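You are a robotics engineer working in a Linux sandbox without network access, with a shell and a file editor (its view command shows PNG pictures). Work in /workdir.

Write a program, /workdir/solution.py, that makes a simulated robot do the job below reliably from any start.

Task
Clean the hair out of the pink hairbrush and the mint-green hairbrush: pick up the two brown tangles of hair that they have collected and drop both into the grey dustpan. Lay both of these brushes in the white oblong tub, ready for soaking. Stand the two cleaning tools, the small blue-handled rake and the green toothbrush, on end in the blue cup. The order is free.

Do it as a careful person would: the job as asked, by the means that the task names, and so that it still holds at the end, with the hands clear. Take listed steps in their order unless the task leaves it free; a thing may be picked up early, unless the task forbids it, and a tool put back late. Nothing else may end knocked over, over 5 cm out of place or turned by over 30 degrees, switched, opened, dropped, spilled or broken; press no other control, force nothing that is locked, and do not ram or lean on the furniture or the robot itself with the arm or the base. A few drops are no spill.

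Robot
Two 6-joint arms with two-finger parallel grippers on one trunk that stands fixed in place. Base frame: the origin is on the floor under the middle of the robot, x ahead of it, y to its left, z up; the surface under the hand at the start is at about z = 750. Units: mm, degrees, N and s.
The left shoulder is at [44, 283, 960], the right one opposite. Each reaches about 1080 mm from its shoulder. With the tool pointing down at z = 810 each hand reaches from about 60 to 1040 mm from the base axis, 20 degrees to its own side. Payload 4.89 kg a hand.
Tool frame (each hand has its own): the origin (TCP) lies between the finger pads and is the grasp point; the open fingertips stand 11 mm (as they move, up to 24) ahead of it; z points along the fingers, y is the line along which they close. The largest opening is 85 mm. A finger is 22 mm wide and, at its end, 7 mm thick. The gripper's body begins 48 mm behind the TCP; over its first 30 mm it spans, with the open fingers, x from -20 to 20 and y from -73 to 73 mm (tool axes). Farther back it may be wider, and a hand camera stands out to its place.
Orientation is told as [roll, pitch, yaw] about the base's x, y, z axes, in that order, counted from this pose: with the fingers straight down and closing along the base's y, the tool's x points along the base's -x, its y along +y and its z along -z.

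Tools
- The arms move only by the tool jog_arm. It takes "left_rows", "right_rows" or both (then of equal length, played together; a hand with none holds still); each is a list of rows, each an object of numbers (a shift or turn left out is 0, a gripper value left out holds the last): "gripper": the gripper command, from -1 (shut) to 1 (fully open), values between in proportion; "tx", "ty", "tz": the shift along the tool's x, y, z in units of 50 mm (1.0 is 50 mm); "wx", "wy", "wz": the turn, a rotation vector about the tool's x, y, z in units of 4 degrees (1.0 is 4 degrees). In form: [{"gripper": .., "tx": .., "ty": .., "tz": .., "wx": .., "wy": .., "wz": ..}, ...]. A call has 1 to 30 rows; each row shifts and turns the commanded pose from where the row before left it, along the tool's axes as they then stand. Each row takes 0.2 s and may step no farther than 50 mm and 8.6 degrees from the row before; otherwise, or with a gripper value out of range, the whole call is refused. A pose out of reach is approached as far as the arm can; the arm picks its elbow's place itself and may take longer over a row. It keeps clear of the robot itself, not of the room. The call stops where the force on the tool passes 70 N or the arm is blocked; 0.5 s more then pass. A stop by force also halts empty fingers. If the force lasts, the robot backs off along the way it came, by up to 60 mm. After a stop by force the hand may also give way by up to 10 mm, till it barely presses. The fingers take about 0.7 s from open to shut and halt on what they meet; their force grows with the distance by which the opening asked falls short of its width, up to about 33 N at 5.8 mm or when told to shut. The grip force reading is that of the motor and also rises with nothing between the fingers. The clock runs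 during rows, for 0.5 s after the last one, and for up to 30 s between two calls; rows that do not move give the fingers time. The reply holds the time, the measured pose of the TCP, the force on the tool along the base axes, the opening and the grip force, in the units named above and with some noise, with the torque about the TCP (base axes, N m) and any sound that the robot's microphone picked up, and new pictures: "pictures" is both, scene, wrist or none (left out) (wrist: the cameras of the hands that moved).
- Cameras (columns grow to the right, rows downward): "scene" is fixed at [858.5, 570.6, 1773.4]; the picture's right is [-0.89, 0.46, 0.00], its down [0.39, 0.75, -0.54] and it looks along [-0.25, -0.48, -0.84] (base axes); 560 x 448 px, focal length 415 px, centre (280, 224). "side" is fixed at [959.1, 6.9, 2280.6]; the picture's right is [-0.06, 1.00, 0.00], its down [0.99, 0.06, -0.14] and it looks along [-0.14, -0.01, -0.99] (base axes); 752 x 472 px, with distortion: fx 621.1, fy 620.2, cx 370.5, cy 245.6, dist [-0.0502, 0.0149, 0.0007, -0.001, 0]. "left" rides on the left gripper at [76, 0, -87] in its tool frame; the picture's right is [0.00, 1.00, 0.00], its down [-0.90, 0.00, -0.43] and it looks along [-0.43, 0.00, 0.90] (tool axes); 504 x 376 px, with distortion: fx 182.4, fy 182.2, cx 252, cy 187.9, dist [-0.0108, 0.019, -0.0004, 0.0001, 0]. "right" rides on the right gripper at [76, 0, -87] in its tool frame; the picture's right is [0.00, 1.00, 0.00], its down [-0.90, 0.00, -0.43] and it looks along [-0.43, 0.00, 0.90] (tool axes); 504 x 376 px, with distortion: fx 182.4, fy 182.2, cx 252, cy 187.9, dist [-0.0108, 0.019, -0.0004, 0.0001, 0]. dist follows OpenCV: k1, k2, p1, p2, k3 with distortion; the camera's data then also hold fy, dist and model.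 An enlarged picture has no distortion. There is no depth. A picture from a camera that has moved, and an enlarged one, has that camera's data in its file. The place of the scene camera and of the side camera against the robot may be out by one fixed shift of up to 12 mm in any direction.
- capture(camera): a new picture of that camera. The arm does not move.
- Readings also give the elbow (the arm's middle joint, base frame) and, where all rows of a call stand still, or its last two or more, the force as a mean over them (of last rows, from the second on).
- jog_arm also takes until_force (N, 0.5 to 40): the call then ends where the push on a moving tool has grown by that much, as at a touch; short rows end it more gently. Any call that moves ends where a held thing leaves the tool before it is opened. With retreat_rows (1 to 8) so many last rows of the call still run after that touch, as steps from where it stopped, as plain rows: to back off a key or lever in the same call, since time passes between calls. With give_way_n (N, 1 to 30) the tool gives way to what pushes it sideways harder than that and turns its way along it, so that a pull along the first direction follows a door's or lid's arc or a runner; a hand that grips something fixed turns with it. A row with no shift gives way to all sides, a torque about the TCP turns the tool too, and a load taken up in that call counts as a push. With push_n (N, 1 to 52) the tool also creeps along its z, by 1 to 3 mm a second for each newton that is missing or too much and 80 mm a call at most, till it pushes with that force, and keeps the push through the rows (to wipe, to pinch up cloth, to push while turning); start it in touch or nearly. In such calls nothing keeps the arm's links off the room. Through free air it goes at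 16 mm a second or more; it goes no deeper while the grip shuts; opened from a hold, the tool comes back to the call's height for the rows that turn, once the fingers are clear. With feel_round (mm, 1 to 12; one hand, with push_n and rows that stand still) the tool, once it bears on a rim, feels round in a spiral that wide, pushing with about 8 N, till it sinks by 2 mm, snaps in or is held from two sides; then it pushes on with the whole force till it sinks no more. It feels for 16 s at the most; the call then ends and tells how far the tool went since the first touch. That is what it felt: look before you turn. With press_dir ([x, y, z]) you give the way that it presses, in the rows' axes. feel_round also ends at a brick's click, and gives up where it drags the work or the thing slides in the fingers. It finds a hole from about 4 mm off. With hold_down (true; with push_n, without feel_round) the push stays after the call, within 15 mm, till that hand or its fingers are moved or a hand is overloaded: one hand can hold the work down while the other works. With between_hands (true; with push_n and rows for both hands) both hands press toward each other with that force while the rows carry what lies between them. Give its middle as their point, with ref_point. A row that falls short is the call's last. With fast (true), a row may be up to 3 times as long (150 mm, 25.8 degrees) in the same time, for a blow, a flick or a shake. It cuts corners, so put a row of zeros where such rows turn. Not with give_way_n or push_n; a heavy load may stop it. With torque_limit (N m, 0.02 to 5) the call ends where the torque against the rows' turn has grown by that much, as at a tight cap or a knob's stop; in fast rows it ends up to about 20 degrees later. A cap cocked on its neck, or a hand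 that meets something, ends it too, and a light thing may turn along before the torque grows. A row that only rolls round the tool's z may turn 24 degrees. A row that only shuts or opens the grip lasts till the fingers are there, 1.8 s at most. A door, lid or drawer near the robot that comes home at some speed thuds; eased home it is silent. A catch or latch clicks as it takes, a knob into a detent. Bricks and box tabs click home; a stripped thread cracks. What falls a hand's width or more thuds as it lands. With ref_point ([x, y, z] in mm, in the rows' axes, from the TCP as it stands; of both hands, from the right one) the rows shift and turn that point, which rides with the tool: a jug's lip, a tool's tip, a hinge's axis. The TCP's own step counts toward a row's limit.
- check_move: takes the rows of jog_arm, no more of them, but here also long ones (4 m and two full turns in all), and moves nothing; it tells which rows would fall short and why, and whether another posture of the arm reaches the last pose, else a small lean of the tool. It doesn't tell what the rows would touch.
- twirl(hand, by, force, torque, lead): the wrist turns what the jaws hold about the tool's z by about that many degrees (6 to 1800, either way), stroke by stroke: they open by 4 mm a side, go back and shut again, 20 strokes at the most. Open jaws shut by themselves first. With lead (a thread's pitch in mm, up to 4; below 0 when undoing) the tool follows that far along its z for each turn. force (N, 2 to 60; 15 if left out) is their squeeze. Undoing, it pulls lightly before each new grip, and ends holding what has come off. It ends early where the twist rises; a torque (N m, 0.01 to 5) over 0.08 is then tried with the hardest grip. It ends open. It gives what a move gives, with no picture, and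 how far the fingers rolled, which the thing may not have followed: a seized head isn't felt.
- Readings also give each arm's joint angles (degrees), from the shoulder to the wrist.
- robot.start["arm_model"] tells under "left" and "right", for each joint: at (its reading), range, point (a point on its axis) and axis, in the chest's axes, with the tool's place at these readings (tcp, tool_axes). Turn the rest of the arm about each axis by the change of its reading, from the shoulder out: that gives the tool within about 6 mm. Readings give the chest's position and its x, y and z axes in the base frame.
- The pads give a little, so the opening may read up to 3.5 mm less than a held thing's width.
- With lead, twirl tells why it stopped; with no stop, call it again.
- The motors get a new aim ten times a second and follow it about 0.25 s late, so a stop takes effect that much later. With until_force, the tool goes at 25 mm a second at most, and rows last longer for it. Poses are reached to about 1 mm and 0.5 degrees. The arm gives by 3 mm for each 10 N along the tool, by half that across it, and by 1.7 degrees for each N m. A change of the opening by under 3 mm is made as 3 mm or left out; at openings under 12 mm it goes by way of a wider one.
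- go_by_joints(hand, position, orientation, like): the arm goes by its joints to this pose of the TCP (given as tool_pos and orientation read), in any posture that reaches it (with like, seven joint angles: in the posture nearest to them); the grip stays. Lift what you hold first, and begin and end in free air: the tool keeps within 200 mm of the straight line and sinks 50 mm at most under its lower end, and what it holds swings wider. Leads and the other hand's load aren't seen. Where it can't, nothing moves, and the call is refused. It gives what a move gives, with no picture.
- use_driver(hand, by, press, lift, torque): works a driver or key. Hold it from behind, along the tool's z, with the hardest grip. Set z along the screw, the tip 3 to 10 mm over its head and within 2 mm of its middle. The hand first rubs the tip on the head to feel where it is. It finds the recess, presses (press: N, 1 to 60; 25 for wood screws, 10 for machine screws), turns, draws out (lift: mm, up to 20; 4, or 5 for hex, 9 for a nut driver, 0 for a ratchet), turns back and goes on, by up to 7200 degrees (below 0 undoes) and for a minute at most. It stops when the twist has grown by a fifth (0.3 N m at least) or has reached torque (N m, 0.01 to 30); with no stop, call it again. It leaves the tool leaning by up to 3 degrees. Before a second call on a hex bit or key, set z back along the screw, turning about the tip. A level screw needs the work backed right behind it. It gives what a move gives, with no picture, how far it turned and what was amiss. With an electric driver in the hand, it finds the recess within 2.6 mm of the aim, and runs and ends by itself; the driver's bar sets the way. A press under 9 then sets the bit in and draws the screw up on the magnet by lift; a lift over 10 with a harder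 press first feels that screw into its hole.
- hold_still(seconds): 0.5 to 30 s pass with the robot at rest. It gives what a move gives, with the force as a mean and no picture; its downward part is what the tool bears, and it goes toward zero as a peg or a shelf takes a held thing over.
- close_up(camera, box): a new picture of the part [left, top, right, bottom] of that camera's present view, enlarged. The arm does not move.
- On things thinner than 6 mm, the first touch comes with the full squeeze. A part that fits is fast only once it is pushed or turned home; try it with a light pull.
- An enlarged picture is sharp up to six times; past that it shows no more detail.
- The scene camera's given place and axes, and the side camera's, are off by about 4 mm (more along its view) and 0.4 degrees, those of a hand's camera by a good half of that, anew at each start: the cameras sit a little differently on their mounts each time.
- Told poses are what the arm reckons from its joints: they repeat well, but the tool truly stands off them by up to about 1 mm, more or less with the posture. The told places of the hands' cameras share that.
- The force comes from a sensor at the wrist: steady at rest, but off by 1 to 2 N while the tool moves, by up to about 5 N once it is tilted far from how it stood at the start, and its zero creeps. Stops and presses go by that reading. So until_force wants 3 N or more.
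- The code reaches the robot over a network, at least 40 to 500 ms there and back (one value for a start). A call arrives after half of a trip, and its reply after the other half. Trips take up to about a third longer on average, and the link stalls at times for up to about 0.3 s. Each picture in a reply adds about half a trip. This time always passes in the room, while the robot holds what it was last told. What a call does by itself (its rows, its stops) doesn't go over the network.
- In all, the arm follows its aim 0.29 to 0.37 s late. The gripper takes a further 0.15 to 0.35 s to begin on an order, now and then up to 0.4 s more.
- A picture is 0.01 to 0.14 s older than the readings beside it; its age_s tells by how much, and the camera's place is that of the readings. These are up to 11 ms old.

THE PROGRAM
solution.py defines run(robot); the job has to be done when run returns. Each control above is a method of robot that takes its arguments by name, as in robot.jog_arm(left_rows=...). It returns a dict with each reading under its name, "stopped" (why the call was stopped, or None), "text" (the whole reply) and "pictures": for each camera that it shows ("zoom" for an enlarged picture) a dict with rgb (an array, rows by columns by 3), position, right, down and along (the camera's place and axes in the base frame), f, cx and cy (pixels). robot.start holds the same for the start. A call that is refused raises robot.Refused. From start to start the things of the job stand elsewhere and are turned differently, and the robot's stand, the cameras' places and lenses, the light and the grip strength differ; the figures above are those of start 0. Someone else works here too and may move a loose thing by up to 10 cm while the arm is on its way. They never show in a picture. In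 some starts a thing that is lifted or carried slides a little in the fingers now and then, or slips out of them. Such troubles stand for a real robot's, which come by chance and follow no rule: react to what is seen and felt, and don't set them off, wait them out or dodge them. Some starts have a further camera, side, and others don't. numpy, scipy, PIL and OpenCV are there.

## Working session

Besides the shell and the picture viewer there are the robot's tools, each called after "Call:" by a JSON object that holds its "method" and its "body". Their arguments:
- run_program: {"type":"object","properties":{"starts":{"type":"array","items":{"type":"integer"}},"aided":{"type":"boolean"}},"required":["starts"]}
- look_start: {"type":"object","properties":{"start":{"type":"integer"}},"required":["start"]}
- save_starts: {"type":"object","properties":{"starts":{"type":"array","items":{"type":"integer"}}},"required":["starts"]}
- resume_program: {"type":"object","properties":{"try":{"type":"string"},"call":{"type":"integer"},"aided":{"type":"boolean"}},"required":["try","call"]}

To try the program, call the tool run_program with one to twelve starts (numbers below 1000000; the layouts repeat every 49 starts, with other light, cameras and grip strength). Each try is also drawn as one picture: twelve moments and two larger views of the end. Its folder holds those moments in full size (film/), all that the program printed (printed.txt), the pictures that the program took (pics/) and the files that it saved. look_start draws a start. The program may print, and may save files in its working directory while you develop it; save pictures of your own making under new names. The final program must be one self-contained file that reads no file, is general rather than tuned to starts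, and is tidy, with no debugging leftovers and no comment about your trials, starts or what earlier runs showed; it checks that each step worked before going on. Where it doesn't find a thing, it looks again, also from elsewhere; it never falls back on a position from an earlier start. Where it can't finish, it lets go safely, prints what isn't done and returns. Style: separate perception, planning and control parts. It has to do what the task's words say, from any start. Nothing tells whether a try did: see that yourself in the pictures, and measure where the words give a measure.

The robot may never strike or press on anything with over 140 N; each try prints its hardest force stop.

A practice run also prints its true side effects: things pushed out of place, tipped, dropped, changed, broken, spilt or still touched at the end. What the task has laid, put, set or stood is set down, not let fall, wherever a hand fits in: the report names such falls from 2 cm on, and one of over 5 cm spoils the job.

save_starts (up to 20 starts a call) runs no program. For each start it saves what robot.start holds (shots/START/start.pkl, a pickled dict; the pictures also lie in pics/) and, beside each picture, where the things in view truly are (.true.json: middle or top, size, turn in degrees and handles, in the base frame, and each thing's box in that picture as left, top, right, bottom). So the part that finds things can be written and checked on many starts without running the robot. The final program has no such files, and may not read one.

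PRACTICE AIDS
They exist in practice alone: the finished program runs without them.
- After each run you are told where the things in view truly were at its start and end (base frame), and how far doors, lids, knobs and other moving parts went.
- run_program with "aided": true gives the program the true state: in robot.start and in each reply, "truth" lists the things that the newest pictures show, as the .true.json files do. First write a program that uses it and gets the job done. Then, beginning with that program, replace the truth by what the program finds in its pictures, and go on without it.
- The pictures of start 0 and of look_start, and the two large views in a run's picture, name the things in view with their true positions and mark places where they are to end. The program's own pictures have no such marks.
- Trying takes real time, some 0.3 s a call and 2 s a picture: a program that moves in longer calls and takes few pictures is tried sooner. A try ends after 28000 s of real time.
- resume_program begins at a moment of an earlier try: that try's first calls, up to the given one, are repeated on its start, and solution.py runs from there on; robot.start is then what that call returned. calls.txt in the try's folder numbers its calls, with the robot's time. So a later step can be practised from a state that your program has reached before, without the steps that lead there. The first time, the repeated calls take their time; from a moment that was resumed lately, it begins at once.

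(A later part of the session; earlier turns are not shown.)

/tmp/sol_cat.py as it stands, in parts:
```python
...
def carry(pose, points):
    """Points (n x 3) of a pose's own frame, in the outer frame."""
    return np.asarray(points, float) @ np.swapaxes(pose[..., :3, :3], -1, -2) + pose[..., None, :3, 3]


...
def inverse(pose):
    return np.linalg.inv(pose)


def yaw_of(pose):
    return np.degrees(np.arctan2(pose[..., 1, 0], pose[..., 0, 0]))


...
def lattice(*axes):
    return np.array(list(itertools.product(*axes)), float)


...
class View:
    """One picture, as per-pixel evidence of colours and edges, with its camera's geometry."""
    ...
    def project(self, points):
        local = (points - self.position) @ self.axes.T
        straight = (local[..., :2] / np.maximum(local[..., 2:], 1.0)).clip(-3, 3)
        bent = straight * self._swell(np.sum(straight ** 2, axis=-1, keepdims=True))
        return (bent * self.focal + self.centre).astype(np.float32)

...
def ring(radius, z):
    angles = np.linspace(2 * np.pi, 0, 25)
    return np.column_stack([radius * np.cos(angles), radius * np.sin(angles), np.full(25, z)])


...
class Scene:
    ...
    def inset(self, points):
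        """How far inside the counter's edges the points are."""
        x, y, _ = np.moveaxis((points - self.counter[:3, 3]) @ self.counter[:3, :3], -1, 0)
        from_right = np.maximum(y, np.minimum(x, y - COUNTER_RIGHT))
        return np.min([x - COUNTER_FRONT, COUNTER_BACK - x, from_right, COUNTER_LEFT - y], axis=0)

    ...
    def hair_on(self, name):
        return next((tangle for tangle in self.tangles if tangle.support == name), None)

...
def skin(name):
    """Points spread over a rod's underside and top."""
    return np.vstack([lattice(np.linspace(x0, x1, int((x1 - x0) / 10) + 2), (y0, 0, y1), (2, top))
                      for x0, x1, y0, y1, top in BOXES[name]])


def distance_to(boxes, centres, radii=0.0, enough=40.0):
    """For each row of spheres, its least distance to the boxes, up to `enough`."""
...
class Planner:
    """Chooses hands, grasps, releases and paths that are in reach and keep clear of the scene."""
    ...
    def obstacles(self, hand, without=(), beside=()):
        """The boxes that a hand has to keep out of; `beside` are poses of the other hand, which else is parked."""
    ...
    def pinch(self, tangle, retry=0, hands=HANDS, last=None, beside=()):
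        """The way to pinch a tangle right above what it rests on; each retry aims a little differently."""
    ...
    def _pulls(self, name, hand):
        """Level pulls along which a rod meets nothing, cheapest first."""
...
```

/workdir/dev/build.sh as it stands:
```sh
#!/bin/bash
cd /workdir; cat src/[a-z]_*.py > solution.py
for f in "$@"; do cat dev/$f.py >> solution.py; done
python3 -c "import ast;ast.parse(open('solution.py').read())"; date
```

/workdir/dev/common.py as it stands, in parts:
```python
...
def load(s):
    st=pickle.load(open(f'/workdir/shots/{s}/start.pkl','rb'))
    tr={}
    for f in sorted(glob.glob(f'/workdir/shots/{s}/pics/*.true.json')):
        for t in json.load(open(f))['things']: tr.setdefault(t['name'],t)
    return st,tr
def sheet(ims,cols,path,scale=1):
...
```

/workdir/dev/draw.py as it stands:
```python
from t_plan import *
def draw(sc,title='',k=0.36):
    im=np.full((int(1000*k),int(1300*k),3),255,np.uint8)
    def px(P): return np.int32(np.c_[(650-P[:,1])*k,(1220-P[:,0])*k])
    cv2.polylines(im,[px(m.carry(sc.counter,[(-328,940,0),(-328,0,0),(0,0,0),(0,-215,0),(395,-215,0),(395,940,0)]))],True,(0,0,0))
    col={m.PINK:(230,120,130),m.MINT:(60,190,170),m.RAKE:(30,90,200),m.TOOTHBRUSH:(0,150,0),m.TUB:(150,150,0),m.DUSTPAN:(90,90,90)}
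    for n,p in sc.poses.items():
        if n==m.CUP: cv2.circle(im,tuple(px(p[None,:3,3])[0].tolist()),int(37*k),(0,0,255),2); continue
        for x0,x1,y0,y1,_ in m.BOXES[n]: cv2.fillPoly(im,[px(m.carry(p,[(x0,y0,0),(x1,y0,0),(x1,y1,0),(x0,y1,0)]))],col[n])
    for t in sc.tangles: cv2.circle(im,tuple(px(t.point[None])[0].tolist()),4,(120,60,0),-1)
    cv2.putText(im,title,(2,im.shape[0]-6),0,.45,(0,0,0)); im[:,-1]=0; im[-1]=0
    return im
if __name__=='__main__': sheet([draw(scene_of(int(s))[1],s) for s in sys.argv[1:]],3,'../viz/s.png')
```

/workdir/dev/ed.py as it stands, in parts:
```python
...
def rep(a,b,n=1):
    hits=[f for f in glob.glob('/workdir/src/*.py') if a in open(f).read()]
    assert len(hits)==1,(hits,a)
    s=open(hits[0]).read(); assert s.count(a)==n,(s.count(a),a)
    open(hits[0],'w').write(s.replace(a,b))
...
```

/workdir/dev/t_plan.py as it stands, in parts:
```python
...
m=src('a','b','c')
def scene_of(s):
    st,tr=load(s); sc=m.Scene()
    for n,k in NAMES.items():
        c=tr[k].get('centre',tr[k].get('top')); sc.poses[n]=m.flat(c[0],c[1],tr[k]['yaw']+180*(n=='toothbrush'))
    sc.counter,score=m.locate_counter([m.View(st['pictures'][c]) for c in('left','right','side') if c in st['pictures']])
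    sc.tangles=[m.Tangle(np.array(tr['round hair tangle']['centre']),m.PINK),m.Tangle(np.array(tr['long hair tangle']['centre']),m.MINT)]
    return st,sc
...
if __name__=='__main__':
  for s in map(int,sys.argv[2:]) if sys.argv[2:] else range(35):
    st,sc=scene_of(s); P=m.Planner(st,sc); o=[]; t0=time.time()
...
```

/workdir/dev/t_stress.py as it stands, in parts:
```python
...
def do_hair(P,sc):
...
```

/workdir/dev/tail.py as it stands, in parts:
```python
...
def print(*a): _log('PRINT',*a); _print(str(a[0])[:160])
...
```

```bash
cd /workdir && cut -c1-200 runs/032_start46/calls.txt | sed -n 1,30p; cat dev/common.py; cat dev/t_stress.py; cat dev/t_noway.py
```

```text
1 2.2 s jog_arm
2 2.3 s close_up
3 4.6 s jog_arm
4 4.7 s close_up
5 6.3 s jog_arm
6 6.4 s close_up
7 8.7 s jog_arm
8 8.8 s close_up
9 28.1 s jog_arm
10 30.7 s jog_arm
11 30.8 s capture
12 36.7 s jog_arm
13 36.8 s capture
14 39.4 s jog_arm
15 39.5 s capture
16 41.9 s jog_arm
17 43.2 s jog_arm
18 47.9 s jog_arm
19 48.0 s capture
20 50.7 s jog_arm
21 50.8 s capture
22 53.5 s jog_arm
23 55.4 s jog_arm
24 57.5 s jog_arm
25 57.6 s capture
26 60.1 s jog_arm
27 64.9 s jog_arm
28 67.0 s jog_arm
29 67.1 s capture
30 69.7 s jog_arm
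import pickle, json, glob, numpy as np, cv2, os
def load(s):
    st=pickle.load(open(f'/workdir/shots/{s}/start.pkl','rb'))
    tr={}
    for f in sorted(glob.glob(f'/workdir/shots/{s}/pics/*.true.json')):
        for t in json.load(open(f))['things']: tr.setdefault(t['name'],t)
    return st,tr
def sheet(ims,cols,path,scale=1):
    h=max(i.shape[0] for i in ims); w=max(i.shape[1] for i in ims)
    rows=(len(ims)+cols-1)//cols
    o=np.zeros((rows*h,cols*w,3),np.uint8)
    for k,i in enumerate(ims):
        if i.ndim==2: i=np.dstack([i]*3)
        o[k//cols*h:k//cols*h+i.shape[0],k%cols*w:k%cols*w+i.shape[1]]=i
    if scale!=1: o=cv2.resize(o,None,fx=scale,fy=scale,interpolation=cv2.INTER_AREA if scale<1 else cv2.INTER_CUBIC)
    cv2.imwrite(path,o[...,::-1])
def proj(p,X):
    d=np.asarray(X,float)-p['position']; z=d@p['along']
    return np.stack([p['cx']+p['f']*(d@p['right'])/z,p['cy']+p['f']*(d@p['down'])/z],-1)
def rect(p,c,yaw,z,L,W,res):
    a=np.radians(yaw); u,v=np.meshgrid(np.arange(-L,L+1e-6,res),np.arange(W,-W-1e-6,-res))
    X=np.dstack([c[0]+u*np.cos(a)-v*np.sin(a),c[1]+u*np.sin(a)+v*np.cos(a),np.full(u.shape,z)])
    m=(proj(p,X)-0.5).astype(np.float32)
    im=p['rgb'].astype(np.float32); im=im/np.median(im.reshape(-1,3)/(im.mean(2).reshape(-1,1)+1e-3),0)
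    ok=cv2.remap(np.ones(im.shape[:2],np.float32),m,None,cv2.INTER_LINEAR)
    return cv2.remap(im,m,None,cv2.INTER_CUBIC),ok
def grid(im,L,W,res,step=10):
    im=np.clip(im,0,255).astype(np.uint8).copy()
    for x in range(-L//step*step,L+1,step):
        for y in range(-W//step*step,W+1,step):
            cv2.circle(im,(int(round((x+L)/res)),int(round((W-y)/res))),2 if x%50==0 and y%50==0 else 0,(255,255,0) if (x or y) else (255,0,0),-1)
    return im
NAMES={'pink hairbrush':'pink hairbrush','mint hairbrush':'mint hairbrush','rake':'brush-cleaning rake','toothbrush':'old toothbrush','tub':'soaking tub','dustpan':'dustpan','cup':'plastic cup'}
def src(*parts):
    import types
    m=types.ModuleType('sol')
    code=''.join(open(f).read() for f in sorted(glob.glob('/workdir/src/*.py')) if not parts or os.path.basename(f)[0] in parts)
    open('/tmp/sol_cat.py','w').write(code)
    exec(compile(code,'/tmp/sol_cat.py','exec'),m.__dict__); return m
def err(m,n,pose,t):
    c=t.get('centre',t.get('top')); d=(m.inverse(m.flat(c[0],c[1],t['yaw'] if n!='cup' else 0))@pose)
    per={'tub':180,'cup':1e-9}.get(n,360)
    return d[0,3],d[1,3],(m.yaw_of(d)+per/2)%per-per/2
from draw import *
import copy
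def free(sc,n,p,gapmin=1):
    pts=m.carry(p,m.skin(n)) if n!=m.CUP else m.carry(p,m.ring(37,10))
    boxes=[b for o,q in sc.poses.items() if o!=n for b in m.boxes_at(q,([(-27,27,-27,27,100)] if o==m.CUP else m.BOXES[o])+m.FOOTPRINTS.get(o,[]))]
    return m.distance_to(boxes,pts[None])[0]>gapmin and sc.inset(p[:3,3])>30 and (sc.inset(pts)>(-30 if n!=m.DUSTPAN else -100)).all() and (m.carry(m.inverse(sc.counter),pts)[:,0]<395).all()
def do_hair(P,sc):
    for _ in range(10):
        L=sc.loose_tangles()
        if not L: return
        for t in L:
            b=t.support; h=P.hold(b) if b in m.BRUSHES else None
            if b in m.BRUSHES and not h and (np.linalg.norm(t.point[:2])>820 or not P.pinch(t)):
                w=P.drag(b)
                if w: sc.place(b,m.moved(sc.poses[b],w.end[:3,3]-w.touch[:3,3])); break
            w=P.pinch(t,0,*([[m.other_hand(h.hand)],None,[h.look,h.touch]] if h else []))
            if w:
                if b in m.BRUSHES and not h: ST['unheld']+=1
                d=P.drop(w.hand); sc.tangles=[x for x in sc.tangles if x is not t]+[m.Tangle(np.r_[d.touch[:2,3],760],m.DUSTPAN)]; break
        else: return 'hair'
    return 'hairloop'
def do_rod(P,sc,n):
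    for _ in range(7):
        g=P.goal(n); w=P.grasp(n,g)
        if not w:
            g=P.relay(n,g)
            if not g:
                w=P.drag(n)
                if not w: return n
                sc.place(n,m.moved(sc.poses[n],w.end[:3,3]-w.touch[:3,3])); ST['drag']+=1; continue
            w=P.grasp(n,g); ST['relay']+=1
        if P.path(w.hand,m.PARKED[w.hand],w.look,85,None,m.PARKED[m.other_hand(w.hand)]) is None: return n+' path0'
        p=sc.poses.pop(n); held=m.inverse(w.touch)@p; rel=P.release(m.Load(n,held,w),g)
        if P.path(w.hand,w.look,rel.look,20,m.carry(held,m.skin(n)),m.PARKED[m.other_hand(w.hand)]) is None: sc.poses[n]=p; return n+' path'
        q=rel.touch@held
        if g.vessel==m.CUP:
            if np.degrees(np.arccos(-q[2,0]))<7: ST['upright '+n]+=1
            for o in sc.standing.values():
                if m.unit(o[:2,0])@m.unit(q[:2,0])<0.3: ST['crossed']+=1
            sc.standing[n]=m.flat(*sc.poses['cup'][:2,3],m.yaw_of(q)+180)@m.shift(-17,0,7)@m.turn('y',116)@m.shift(-m.ROD[n].half_length,0,-6)
            if not P.viewpoints(m.spot(sc.poses['cup'],0,0,100),210): return 'cupview'
            return
        sc.poses[n]=m.flat(*q[:2,3],m.yaw_of(q))
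        if g.vessel: return
    return n+' loop'
from collections import Counter
ST=Counter()
if __name__=='__main__':
  mode=sys.argv[1]; bad=[]
  for seed in range(int(sys.argv[2]),int(sys.argv[3])):
    rng=np.random.default_rng(seed); s=seed%35; st,sc=scene_of(s); P=m.Planner(st,sc); r=None
    if mode=='move':
        for n in rng.choice(list(sc.poses),2 if seed>=35 else 0,replace=False):
            n=str(n)
            for _ in range(50):
                p=m.moved(sc.poses[n],m.turn('z',rng.uniform(0,360))[:3,0]*rng.uniform(40,100))@m.turn('z',rng.uniform(-20,20))
                if free(sc,n,p,8): sc.place(n,p); break
        todo=['hair']+list(m.RODS)
        for _ in range(3):
            res={n:(do_hair(P,sc) if n=='hair' else 'wait' if sc.hair_on(n) else do_rod(P,sc,n)) for n in todo}; todo=[n for n in todo if res[n]]
        r=' '.join(res[n] for n in todo)
    else:
        n=m.RODS[seed%4]; a=sc.poses[n][:2,3]; b=sc.poses[m.TUB if n in m.BRUSHES else m.CUP][:2,3]; do_hair(P,sc); sc.tangles=[]
        for o in m.RODS[:seed%4]: do_rod(P,sc,o)
        for _ in range(300):
            p=m.flat(*(a+(b-a)*rng.uniform(0,1)**0.6+rng.normal(0,40,2)),rng.uniform(0,360))
            if free(sc,n,p): sc.place(n,p); break
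        r=do_rod(P,sc,n)
    if r: print(seed,s,r,flush=True); bad.append((seed,r,sc))
  print(ST); pickle.dump([(a,b,dict(counter=c.counter,poses=c.poses,standing=c.standing,tangles=[tuple(t) for t in c.tangles])) for a,b,c in bad],open('/tmp/bad_%s%s.pkl'%(mode,sys.argv[2]),'wb'))
  if bad: sheet([draw(sc,'%d %s'%(seed,r),0.3) for seed,r,sc in bad[:16]],4,'../viz/bad_%s%s.png'%(mode,sys.argv[2]))
from common import *
m=src('a','b','c')
st,_=load(0)
for run,i in (('020_start52',39),('020_start56',24),('019_start14',47)):
    S=pickle.load(open(f'../runs/{run}/shots.pkl','rb'));p=S[i];hand,n,held=p['load']
    off=eval(open(f'../runs/{run}/log.txt').readline().split('camera')[1])
    v=m.View(dict(p,position=p['position']-p['tool'][:3,:3]@off[p['cam']]),p['tool'],p['opening'])
    q=m.slid_pose(v,n,p['tool'],held); held=held if q is None else q
    sc=m.Scene();sc.poses=p['poses'];sc.counter=p['counter'];pl=m.Planner(st,sc)
    g=pl.goal(n);tools=g.poses@m.inverse(held);arm=pl.arms[hand];po=arm.posture(arm.state_of(tools));boxes=pl.obstacles(hand,(n,m.TANGLE))
    f=m.gripper_spheres(33)
    print(run,'strain',arm.strain(tools).round());print(' fingers',m.distance_to(boxes,m.carry(tools,f[:,:3]),f[:,3]+3).round(1));print(' load',m.distance_to(boxes,m.carry(g.poses,m.skin(n))).round(1))
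    print(' body',m.distance_to(boxes,m.carry(tools,m.HAND_BODY[:,:3]),m.HAND_BODY[:,3]+8).round(1))
```

Call:
{"method": "save_starts", "body": {"starts": [35,36,37,38,39,40,41,42,43,44,45,46]}}

```text
shots/35: start.pkl, pics/000_scene.true.json, pics/000_right.true.json, pics/000_left.true.json, pics/000_side.true.json
shots/36: start.pkl, pics/000_scene.true.json, pics/000_right.true.json, pics/000_left.true.json, pics/000_side.true.json
shots/37: start.pkl, pics/000_scene.true.json, pics/000_right.true.json, pics/000_left.true.json, pics/000_side.true.json
shots/38: start.pkl, pics/000_scene.true.json, pics/000_right.true.json, pics/000_left.true.json, pics/000_side.true.json
shots/39: start.pkl, pics/000_scene.true.json, pics/000_right.true.json, pics/000_left.true.json, pics/000_side.true.json
shots/40: start.pkl, pics/000_scene.true.json, pics/000_right.true.json, pics/000_left.true.json, pics/000_side.true.json
shots/41: start.pkl, pics/000_scene.true.json, pics/000_right.true.json, pics/000_left.true.json, pics/000_side.true.json
shots/42: start.pkl, pics/000_scene.true.json, pics/000_right.true.json, pics/000_left.true.json, pics/000_side.true.json
shots/43: start.pkl, pics/000_scene.true.json, pics/000_right.true.json, pics/000_left.true.json, pics/000_side.true.json
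shots/44: start.pkl, pics/000_scene.true.json, pics/000_right.true.json, pics/000_left.true.json, pics/000_side.true.json
shots/45: start.pkl, pics/000_scene.true.json, pics/000_right.true.json, pics/000_left.true.json, pics/000_side.true.json
shots/46: start.pkl, pics/000_scene.true.json, pics/000_right.true.json, pics/000_left.true.json, pics/000_side.true.json
```

```bash
cd /workdir && ls shots | sort -n | tr '\n' ' '; md5sum solution.py; diff -rq src bak/v030 ; cd dev && python3 t_plan.py h 46 && for i in 011 013 016 018 020 022 024; do ls ../runs/032_start46/pics/${i}_*.json 2>/dev/null; done; python3 - <<'E'
import json,glob
for f in sorted(glob.glob('/workdir/runs/032_start46/pics/0[0-3]*.json')):
    j=json.load(open(f)); print(f[-16:],j.get('position'),j.get('along'))
E
```

```text
0 1 2 3 4 5 6 7 8 9 10 11 12 13 14 15 16 17 18 19 20 21 22 23 24 25 26 27 28 29 30 31 32 33 34 35 36 37 38 39 40 41 42 43 44 45 46 fc5663b4ed8a023a58c0255ae9a5629a  solution.py
46 pink 1134  -65 None DRAG None | mint  830  178 l t0 c11 hold r t40 c46 3s
../runs/032_start46/pics/013_right.json
../runs/032_start46/pics/016_right.json
../runs/032_start46/pics/018_right.json
../runs/032_start46/pics/024_left.json
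cs/000_left.json [537.5, 378.6, 1193.9] [0.4313, -0.0002, -0.9022]
s/000_right.json [465.6, -148.7, 1211.9] [0.4298, 0.0008, -0.9029]
s/000_scene.json [822.9, 980.2, 1462.6] [-0.1881, -0.7568, -0.6259]
cs/000_side.json [659.3, 37.6, 1944.3] [-0.0009, 0.0913, -0.9958]
cs/002_zoom.json [395.2, 298.4, 1312.6] [0.4135, 0.002, -0.9105]
cs/004_zoom.json [666.5, 297.6, 1291.2] [0.6301, 0.0022, -0.7765]
cs/007_zoom.json [395.9, -228.9, 1311.3] [0.4167, 0.0025, -0.909]
cs/009_zoom.json [667.7, -228.8, 1288.7] [0.6312, -0.0017, -0.7756]
s/013_right.json [857.7, -180.9, 948.2] [0.6759, 0.2128, -0.7056]
s/016_right.json [845.0, -63.9, 902.2] [0.3015, 0.8593, -0.4133]
s/018_right.json [858.8, -23.8, 826.0] [0.2929, 0.863, -0.4116]
cs/024_left.json [785.3, 240.1, 990.3] [0.2749, -0.3287, -0.9035]
cs/026_left.json [786.3, 232.3, 933.6] [0.275, -0.3287, -0.9035]
cs/031_left.json [785.5, 233.6, 989.2] [0.2769, -0.3318, -0.9018]
cs/037_left.json [565.2, -6.0, 1026.3] [0.3707, -0.212, -0.9043]
cs/039_left.json [565.8, -4.2, 954.9] [0.377, -0.2148, -0.901]
```

```bash
cd /workdir/dev && cat > /tmp/d46.py <<'E'
from t_plan import *
st,sc=scene_of(46); P=m.Planner(st,sc)
n=m.PINK; pose=sc.poses[n]
print('counter',sc.counter[:3,3],m.yaw_of(sc.counter))
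pts=m.carry(pose,m.skin(n)); print('inset',sc.inset(pts).min())
for h in m.HANDS:
    pulls=P._pulls(n,h); print(h,len(pulls),[(p.round().tolist(),round(c)) for p,c in pulls[:5]])
    boxes=P.obstacles(h,(n,m.TANGLE,m.CUP_BERTH))
    for L in (0,16,32): print(L,m.distance_to(boxes,(pts+[-L,0,0])[None],enough=70.))
for s in range(47):
    st,sc=scene_of(s)
    o=[]
    for n in m.RODS+m.VESSELS:
        pts=m.carry(sc.poses[n],m.skin(n) if n!=m.CUP else m.ring(37,100))
        x=m.carry(m.inverse(sc.counter),pts)[:,0].max()
        if x>340: o.append((n,round(x)))
    print(s,sc.counter[:2,3].round(),m.yaw_of(sc.counter).round(),o)
E
PYTHONPATH=.:$PYTHONPATH python3 /tmp/d46.py
```

```text
counter [ 740. -286.  750.] 0.0
inset -19.649310429881552
left 0 []
0 [-19.64931043]
16 [-3.64931043]
32 [12.35068957]
right 0 []
0 [-19.64931043]
16 [-3.64931043]
32 [12.35068957]
0 [ 745. -382.] 1.0 [('cup', 341)]
1 [ 746. -386.] 0.0 [('pink hairbrush', 363)]
2 [ 596. -484.] 0.0 [('mint hairbrush', 347)]
3 [ 744. -388.] 0.0 [('mint hairbrush', 387), ('pink hairbrush', 362)]
4 [ 540. -338.] 0.0 []
5 [ 552. -436.] 1.0 []
6 [ 742. -286.] 0.0 []
7 [ 742. -332.] 0.0 [('cup', 357)]
8 [ 796. -382.] 0.0 []
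9 [ 744. -338.] 0.0 [('mint hairbrush', 356)]
10 [ 646. -434.] 0.0 [('mint hairbrush', 378)]
11 [ 590. -386.] 0.0 [('pink hairbrush', 392)]
12 [ 644. -332.] 0.0 [('mint hairbrush', 372)]
13 [ 744. -384.] 0.0 [('mint hairbrush', 367)]
14 [ 794. -288.] 0.0 [('pink hairbrush', 398)]
15 [ 792. -394.] 0.0 []
16 [ 640. -434.] 0.0 [('cup', 383)]
17 [ 592. -384.] 0.0 [('pink hairbrush', 381)]
18 [ 794. -384.] 0.0 [('cup', 361)]
19 [ 742. -338.] 0.0 [('tub', 344), ('cup', 366)]
20 [ 540. -434.] 0.0 []
21 [ 594. -384.] 0.0 [('cup', 349)]
22 [ 605. -386.] 1.0 [('mint hairbrush', 365)]
23 [ 748. -284.] 0.0 []
24 [ 694. -332.] 0.0 [('mint hairbrush', 360)]
25 [ 746. -324.] 0.0 []
26 [ 794. -284.] 0.0 [('pink hairbrush', 372)]
27 [ 698. -344.] 0.0 []
28 [ 596. -394.] 0.0 [('mint hairbrush', 378), ('pink hairbrush', 376)]
29 [ 658. -434.] 1.0 [('mint hairbrush', 393)]
30 [ 546. -440.] 0.0 [('mint hairbrush', 392)]
31 [ 658. -436.] 1.0 [('mint hairbrush', 389)]
32 [ 738. -338.] 0.0 []
33 [ 698. -340.] 0.0 [('pink hairbrush', 372)]
34 [ 698. -292.] 0.0 [('mint hairbrush', 391)]
35 [ 694. -340.] 0.0 [('cup', 342)]
36 [ 801. -390.] 1.0 [('pink hairbrush', 348)]
37 [ 650. -338.] 0.0 [('pink hairbrush', 349), ('cup', 374)]
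38 [ 742. -336.] 0.0 [('pink hairbrush', 359)]
39 [ 744. -394.] 0.0 [('mint hairbrush', 380), ('pink hairbrush', 362), ('cup', 363)]
40 [ 696. -334.] 0.0 []
41 [ 546. -434.] 0.0 [('mint hairbrush', 386)]
42 [ 550. -442.] 1.0 [('pink hairbrush', 408), ('tub', 359)]
43 [ 794. -282.] 0.0 []
44 [ 751. -284.] 1.0 [('pink hairbrush', 382)]
45 [ 700. -298.] 0.0 [('pink hairbrush', 387)]
46 [ 740. -286.] 0.0 [('pink hairbrush', 415)]
```

View /workdir/runs/032_start46/pics/013_right.png

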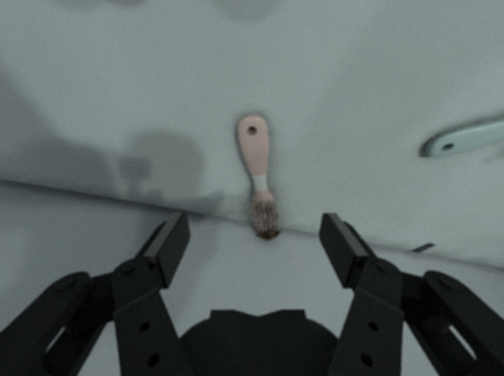

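```bash
cd /workdir/dev && cat > /tmp/wall.py <<'E'
from t_plan import *
ims=[]
for s in (46,42,34,14):
    st,sc=scene_of(s)
    for c in ('side','scene'):
        if c not in st['pictures']: continue
        p=st['pictures'][c]; v=m.View(p); im=np.clip(p['rgb']*1.0*150/np.percentile(p['rgb'],80),0,255).astype(np.uint8).copy()
        for x,z,col in ((395,0,(0,255,0)),(395,-750,(255,0,0)),(445,-750,(255,255,0)),(495,-750,(0,255,255))):
            for q in v.project(m.carry(sc.counter,m.lattice([x],range(-900,1200,50),[z]))): cv2.circle(im,tuple(q.round().astype(int).tolist()),1,col,-1)
        ims.append(im); break
sheet(ims,2,'../viz/s.png')
E
PYTHONPATH=.:$PYTHONPATH python3 /tmp/wall.py
```

```text
(no output)
```

View /workdir/viz/s.png

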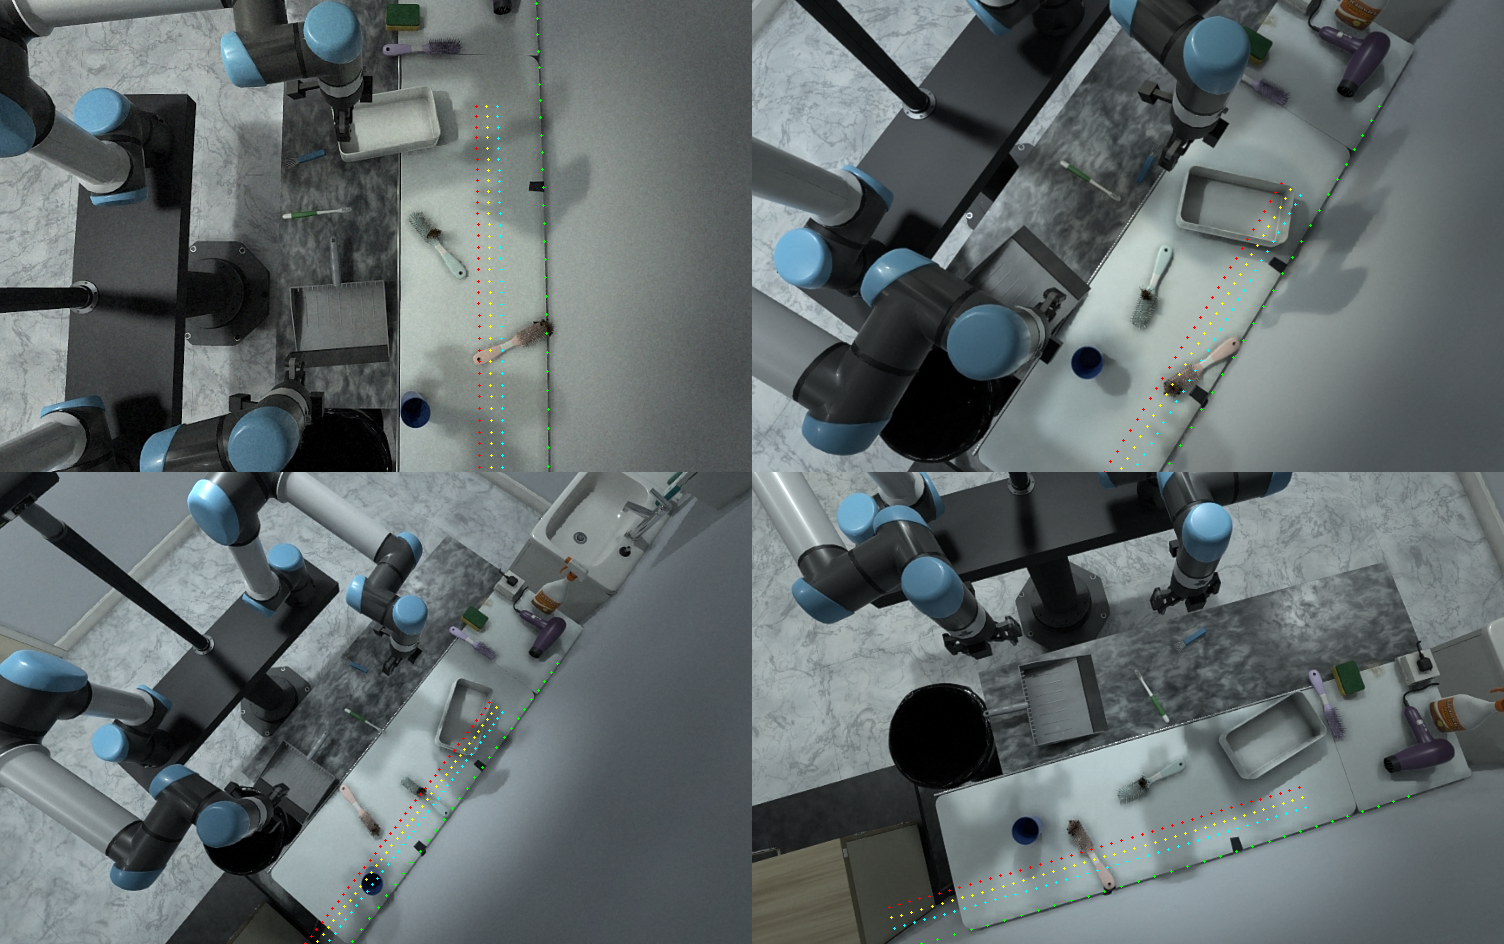

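```bash
cd /workdir/dev && cat ed.py && python3 - <<'E'
from ed import rep
rep('''        """Level pulls along which a rod meets nothing, cheapest first."""''','''        """Level pulls along which a rod leaves whatever it touches and meets nothing, cheapest first."""''')
rep('''for share in np.linspace(0.125, 1, 8)]
        room = np.array([distance_to(boxes, stage, enough=70.0) for stage in stages])
        usable = (room.min(axis=0) > 3) & (self.scene.inset(stages[-1]).min(axis=1) > 15)
''','''for share in np.linspace(0, 1, 9)]
        rooms = np.array([distance_to(boxes, stage, enough=70.0) for stage in stages])
        before, room = rooms[:-1], rooms[1:]
        usable = np.all(room > np.minimum(before + 3, 3), axis=0) & (self.scene.inset(stages[-1]).min(axis=1) > 15)
''')
E
sed -i 's/range(35)/range(47)/' t_plan.py; sed -i 's/seed%35/seed%47/; s/seed>=35/seed>=47/; s/<395)/<418)/' t_stress.py; python3 t_plan.py hr 46 42 43 44 39
```

```text
import glob
def rep(a,b,n=1):
    hits=[f for f in glob.glob('/workdir/src/*.py') if a in open(f).read()]
    assert len(hits)==1,(hits,a)
    s=open(hits[0]).read(); assert s.count(a)==n,(s.count(a),a)
    open(hits[0],'w').write(s.replace(a,b))
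def between(a,z,b):
    hits=[f for f in glob.glob('/workdir/src/*.py') if a in open(f).read()]
    assert len(hits)==1,(hits,a)
    s=open(hits[0]).read(); assert s.count(a)==1,a
    i=s.index(a); j=s.index(z,i+len(a)) if z else len(s)
    open(hits[0],'w').write(s[:i]+b+s[j:])
46 pink 1134  -65 None DRAG r t20 c78 | mint  830  178 l t0 c11 hold r t40 c46 | mint l t0 c21>t20 c15 | pink relay r t30 c24  L0:92>116 l t0 c17>t20 c15 | rake relay l t0 c2  L150:67>142 l t28 c29>t48 c11 y140 z823 | toot l t28 c20>t48 c5 L50:107>182  y140 z860 5s
42 pink  857 -242 r t0 c4 hold l t40 c42 | mint  682  -90 r t5 c7 hold l t45 c37 | mint l t0 c18>t20 c16 | pink relay r t40 c64  L0:47>67 l t0 c16>t20 c16 | rake l t28 c28>t48 c11 y140 z823 | toot l t28 c20>t48 c5 y140 z860 4s
43 pink  947 -229 r t6 c17 hold l t25 c28 | mint  958   49 l t20 c21 hold None | mint l t10 c56>t28 c46 | pink l t30 c201>t36 c157 L0:141>168  | rake relay l t0 c6 r t28 c25>t48 c10 L100:81>178  y180 z823 | toot relay l t0 c3 r t28 c20>t48 c5 L100:81>178  y180 z860 7s
44 pink 1097  -57 None DRAG r t15 c79 | mint  973   57 l t20 c22 hold None | mint l t10 c28>t22 c16 | pink r t20 c95>t28 c52 L50:113>169  | rake l t28 c28>t48 c11 L50:95>148  y150 z823 | toot relay l t0 c9  L100:62>159 l t28 c23>t48 c5 L50:127>178  y150 z860 3s
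39 pink  901 -215 r t0 c10 hold None | mint 1008  -56 r t23 c49 hold None | mint relay r t40 c70  L50:104>177 l t0 c32>t20 c17 | pink relay r t20 c20  L0:145>164 l t10 c32>t22 c18 | rake relay r t0 c6  L100:69>165 r t28 c33>t48 c12 L50:124>159  y180 z823 | toot relay l t0 c3  L50:87>130 r t28 c26>t48 c5 L50:124>174  y180 z860 5s
```

```bash
cd /workdir/dev && (OMP_NUM_THREADS=1 timeout 570 python3 t_stress.py move 30 75 > /tmp/s1.txt 2>&1 & OMP_NUM_THREADS=1 timeout 570 python3 t_stress.py move 75 120 > /tmp/s2.txt 2>&1; wait); cat /tmp/s1.txt /tmp/s2.txt
```

```text
38 38 hairloop wait wait
44 44 hairloop wait wait
Counter({'relay': 55, 'drag': 4, 'unheld': 1})
80 33 hairloop wait wait
85 38 hairloop wait wait
Counter({'relay': 43, 'drag': 4})
```

```bash
cd /workdir/dev && cat > /tmp/d38.py <<'E'
from t_stress import *
for s in (38,44):
    st,sc=scene_of(s); P=m.Planner(st,sc); print('start',s)
    od=P.drag
    def drag(n,*a):
        w=od(n,*a); print('  drag',n,sc.poses[n][:2,3].round(),'hair',sc.hair_on(n).point.round(), 'pinch',d(P.pinch(sc.hair_on(n))),w and (w.hand,(w.end-w.touch)[:2,3].round())); return w
    P.drag=drag
    print(do_hair(P,sc))
E
PYTHONPATH=.:$PYTHONPATH python3 /tmp/d38.py
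```

```text
start 38
  drag pink hairbrush [1014. -265.] hair [1068. -189.  781.] pinch None ('right', array([-113.,  -65.]))
  drag pink hairbrush [ 901. -330.] hair [ 955. -254.  781.] pinch r t10 c12 ('right', array([-49., -49.]))
  drag pink hairbrush [ 852. -379.] hair [ 906. -303.  781.] pinch r t0 c2 ('right', array([-12., -43.]))
  drag pink hairbrush [ 840. -423.] hair [ 894. -347.  781.] pinch r t0 c2 ('right', array([ 0., 45.]))
  drag pink hairbrush [ 840. -378.] hair [ 894. -302.  781.] pinch r t0 c2 ('right', array([  0., -45.]))
  drag pink hairbrush [ 840. -423.] hair [ 894. -347.  781.] pinch r t0 c2 ('right', array([ 0., 45.]))
  drag pink hairbrush [ 840. -378.] hair [ 894. -302.  781.] pinch r t0 c2 ('right', array([  0., -45.]))
  drag pink hairbrush [ 840. -423.] hair [ 894. -347.  781.] pinch r t0 c2 ('right', array([ 0., 45.]))
  drag pink hairbrush [ 840. -378.] hair [ 894. -302.  781.] pinch r t0 c2 ('right', array([  0., -45.]))
  drag pink hairbrush [ 840. -423.] hair [ 894. -347.  781.] pinch r t0 c2 ('right', array([ 0., 45.]))
hairloop
start 44
  drag pink hairbrush [1030. -121.] hair [1097.  -57.  781.] pinch None ('right', array([-113.,  -65.]))
  drag pink hairbrush [ 917. -186.] hair [ 984. -122.  781.] pinch r t20 c20 ('right', array([-50., -87.]))
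  drag pink hairbrush [ 867. -273.] hair [ 934. -209.  781.] pinch r t10 c8 ('right', array([  0., -45.]))
  drag pink hairbrush [ 867. -318.] hair [ 934. -254.  781.] pinch r t5 c7 ('right', array([ 0., 45.]))
  drag pink hairbrush [ 867. -273.] hair [ 934. -209.  781.] pinch r t10 c8 ('right', array([  0., -45.]))
  drag pink hairbrush [ 867. -318.] hair [ 934. -254.  781.] pinch r t5 c7 ('right', array([ 0., 45.]))
  drag pink hairbrush [ 867. -273.] hair [ 934. -209.  781.] pinch r t10 c8 ('right', array([  0., -45.]))
  drag pink hairbrush [ 867. -318.] hair [ 934. -254.  781.] pinch r t5 c7 ('right', array([ 0., 45.]))
  drag pink hairbrush [ 867. -273.] hair [ 934. -209.  781.] pinch r t10 c8 ('right', array([  0., -45.]))
  drag pink hairbrush [ 867. -318.] hair [ 934. -254.  781.] pinch r t5 c7 ('right', array([ 0., 45.]))
hairloop
```

View /workdir/viz/bad_move30.png

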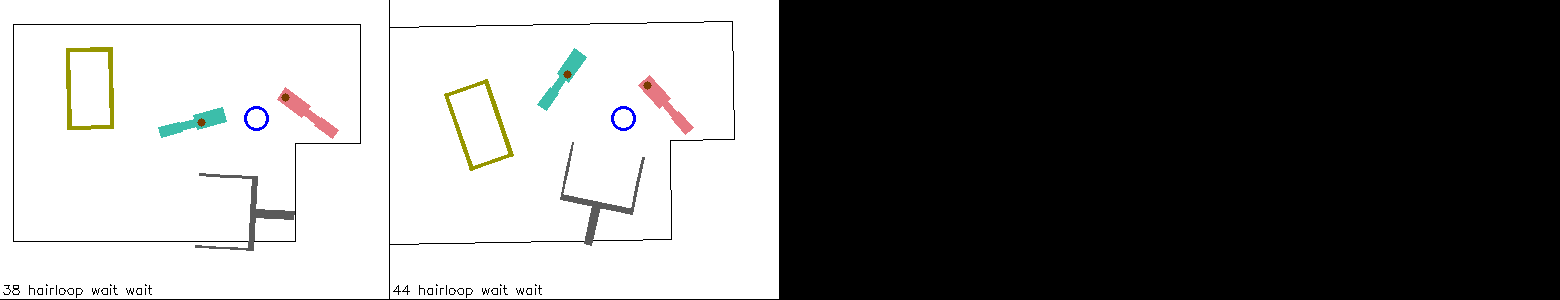

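```bash
cd /workdir && dev/build.sh tail && grep -l "came up with the hair" runs/*/printed.txt | tr '\n' ' '; echo; cat runs/02[5-9]*/printed.txt runs/03*/printed.txt | sort | uniq -c | sort -rn
```

```text
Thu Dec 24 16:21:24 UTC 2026
runs/012_start2/printed.txt runs/013_start0/printed.txt runs/013_start1/printed.txt 
     75 The job is done.
     32 toothbrush: it is not in the fingers
     14 hair tangle: there is no way to pinch it
     12 rake: there is no way to take it
     11 toothbrush: the toothbrush was not found
      8 rake: it is not in the fingers
      6 rake: the rake is no longer where it was
      6 pink hairbrush: the pink hairbrush was not found
      4 pink hairbrush: it is not in the fingers
      4 hair tangle: it is no longer where it was
      3 hair tangle: the fingers met more than hair
      3 Not done: rake
      2 mint hairbrush: the tub is no longer where it was
      2 Not done: toothbrush
      1 toothbrush: the toothbrush didn't come along
      1 rake: the hand was stopped short
      1 hair tangle: the pink hairbrush didn't come along
      1 hair tangle: the hand was stopped short
      1 hair tangle: it is not in the fingers
      1 Not done: pink hairbrush
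      1 Not done: hair tangle, pink hairbrush
```

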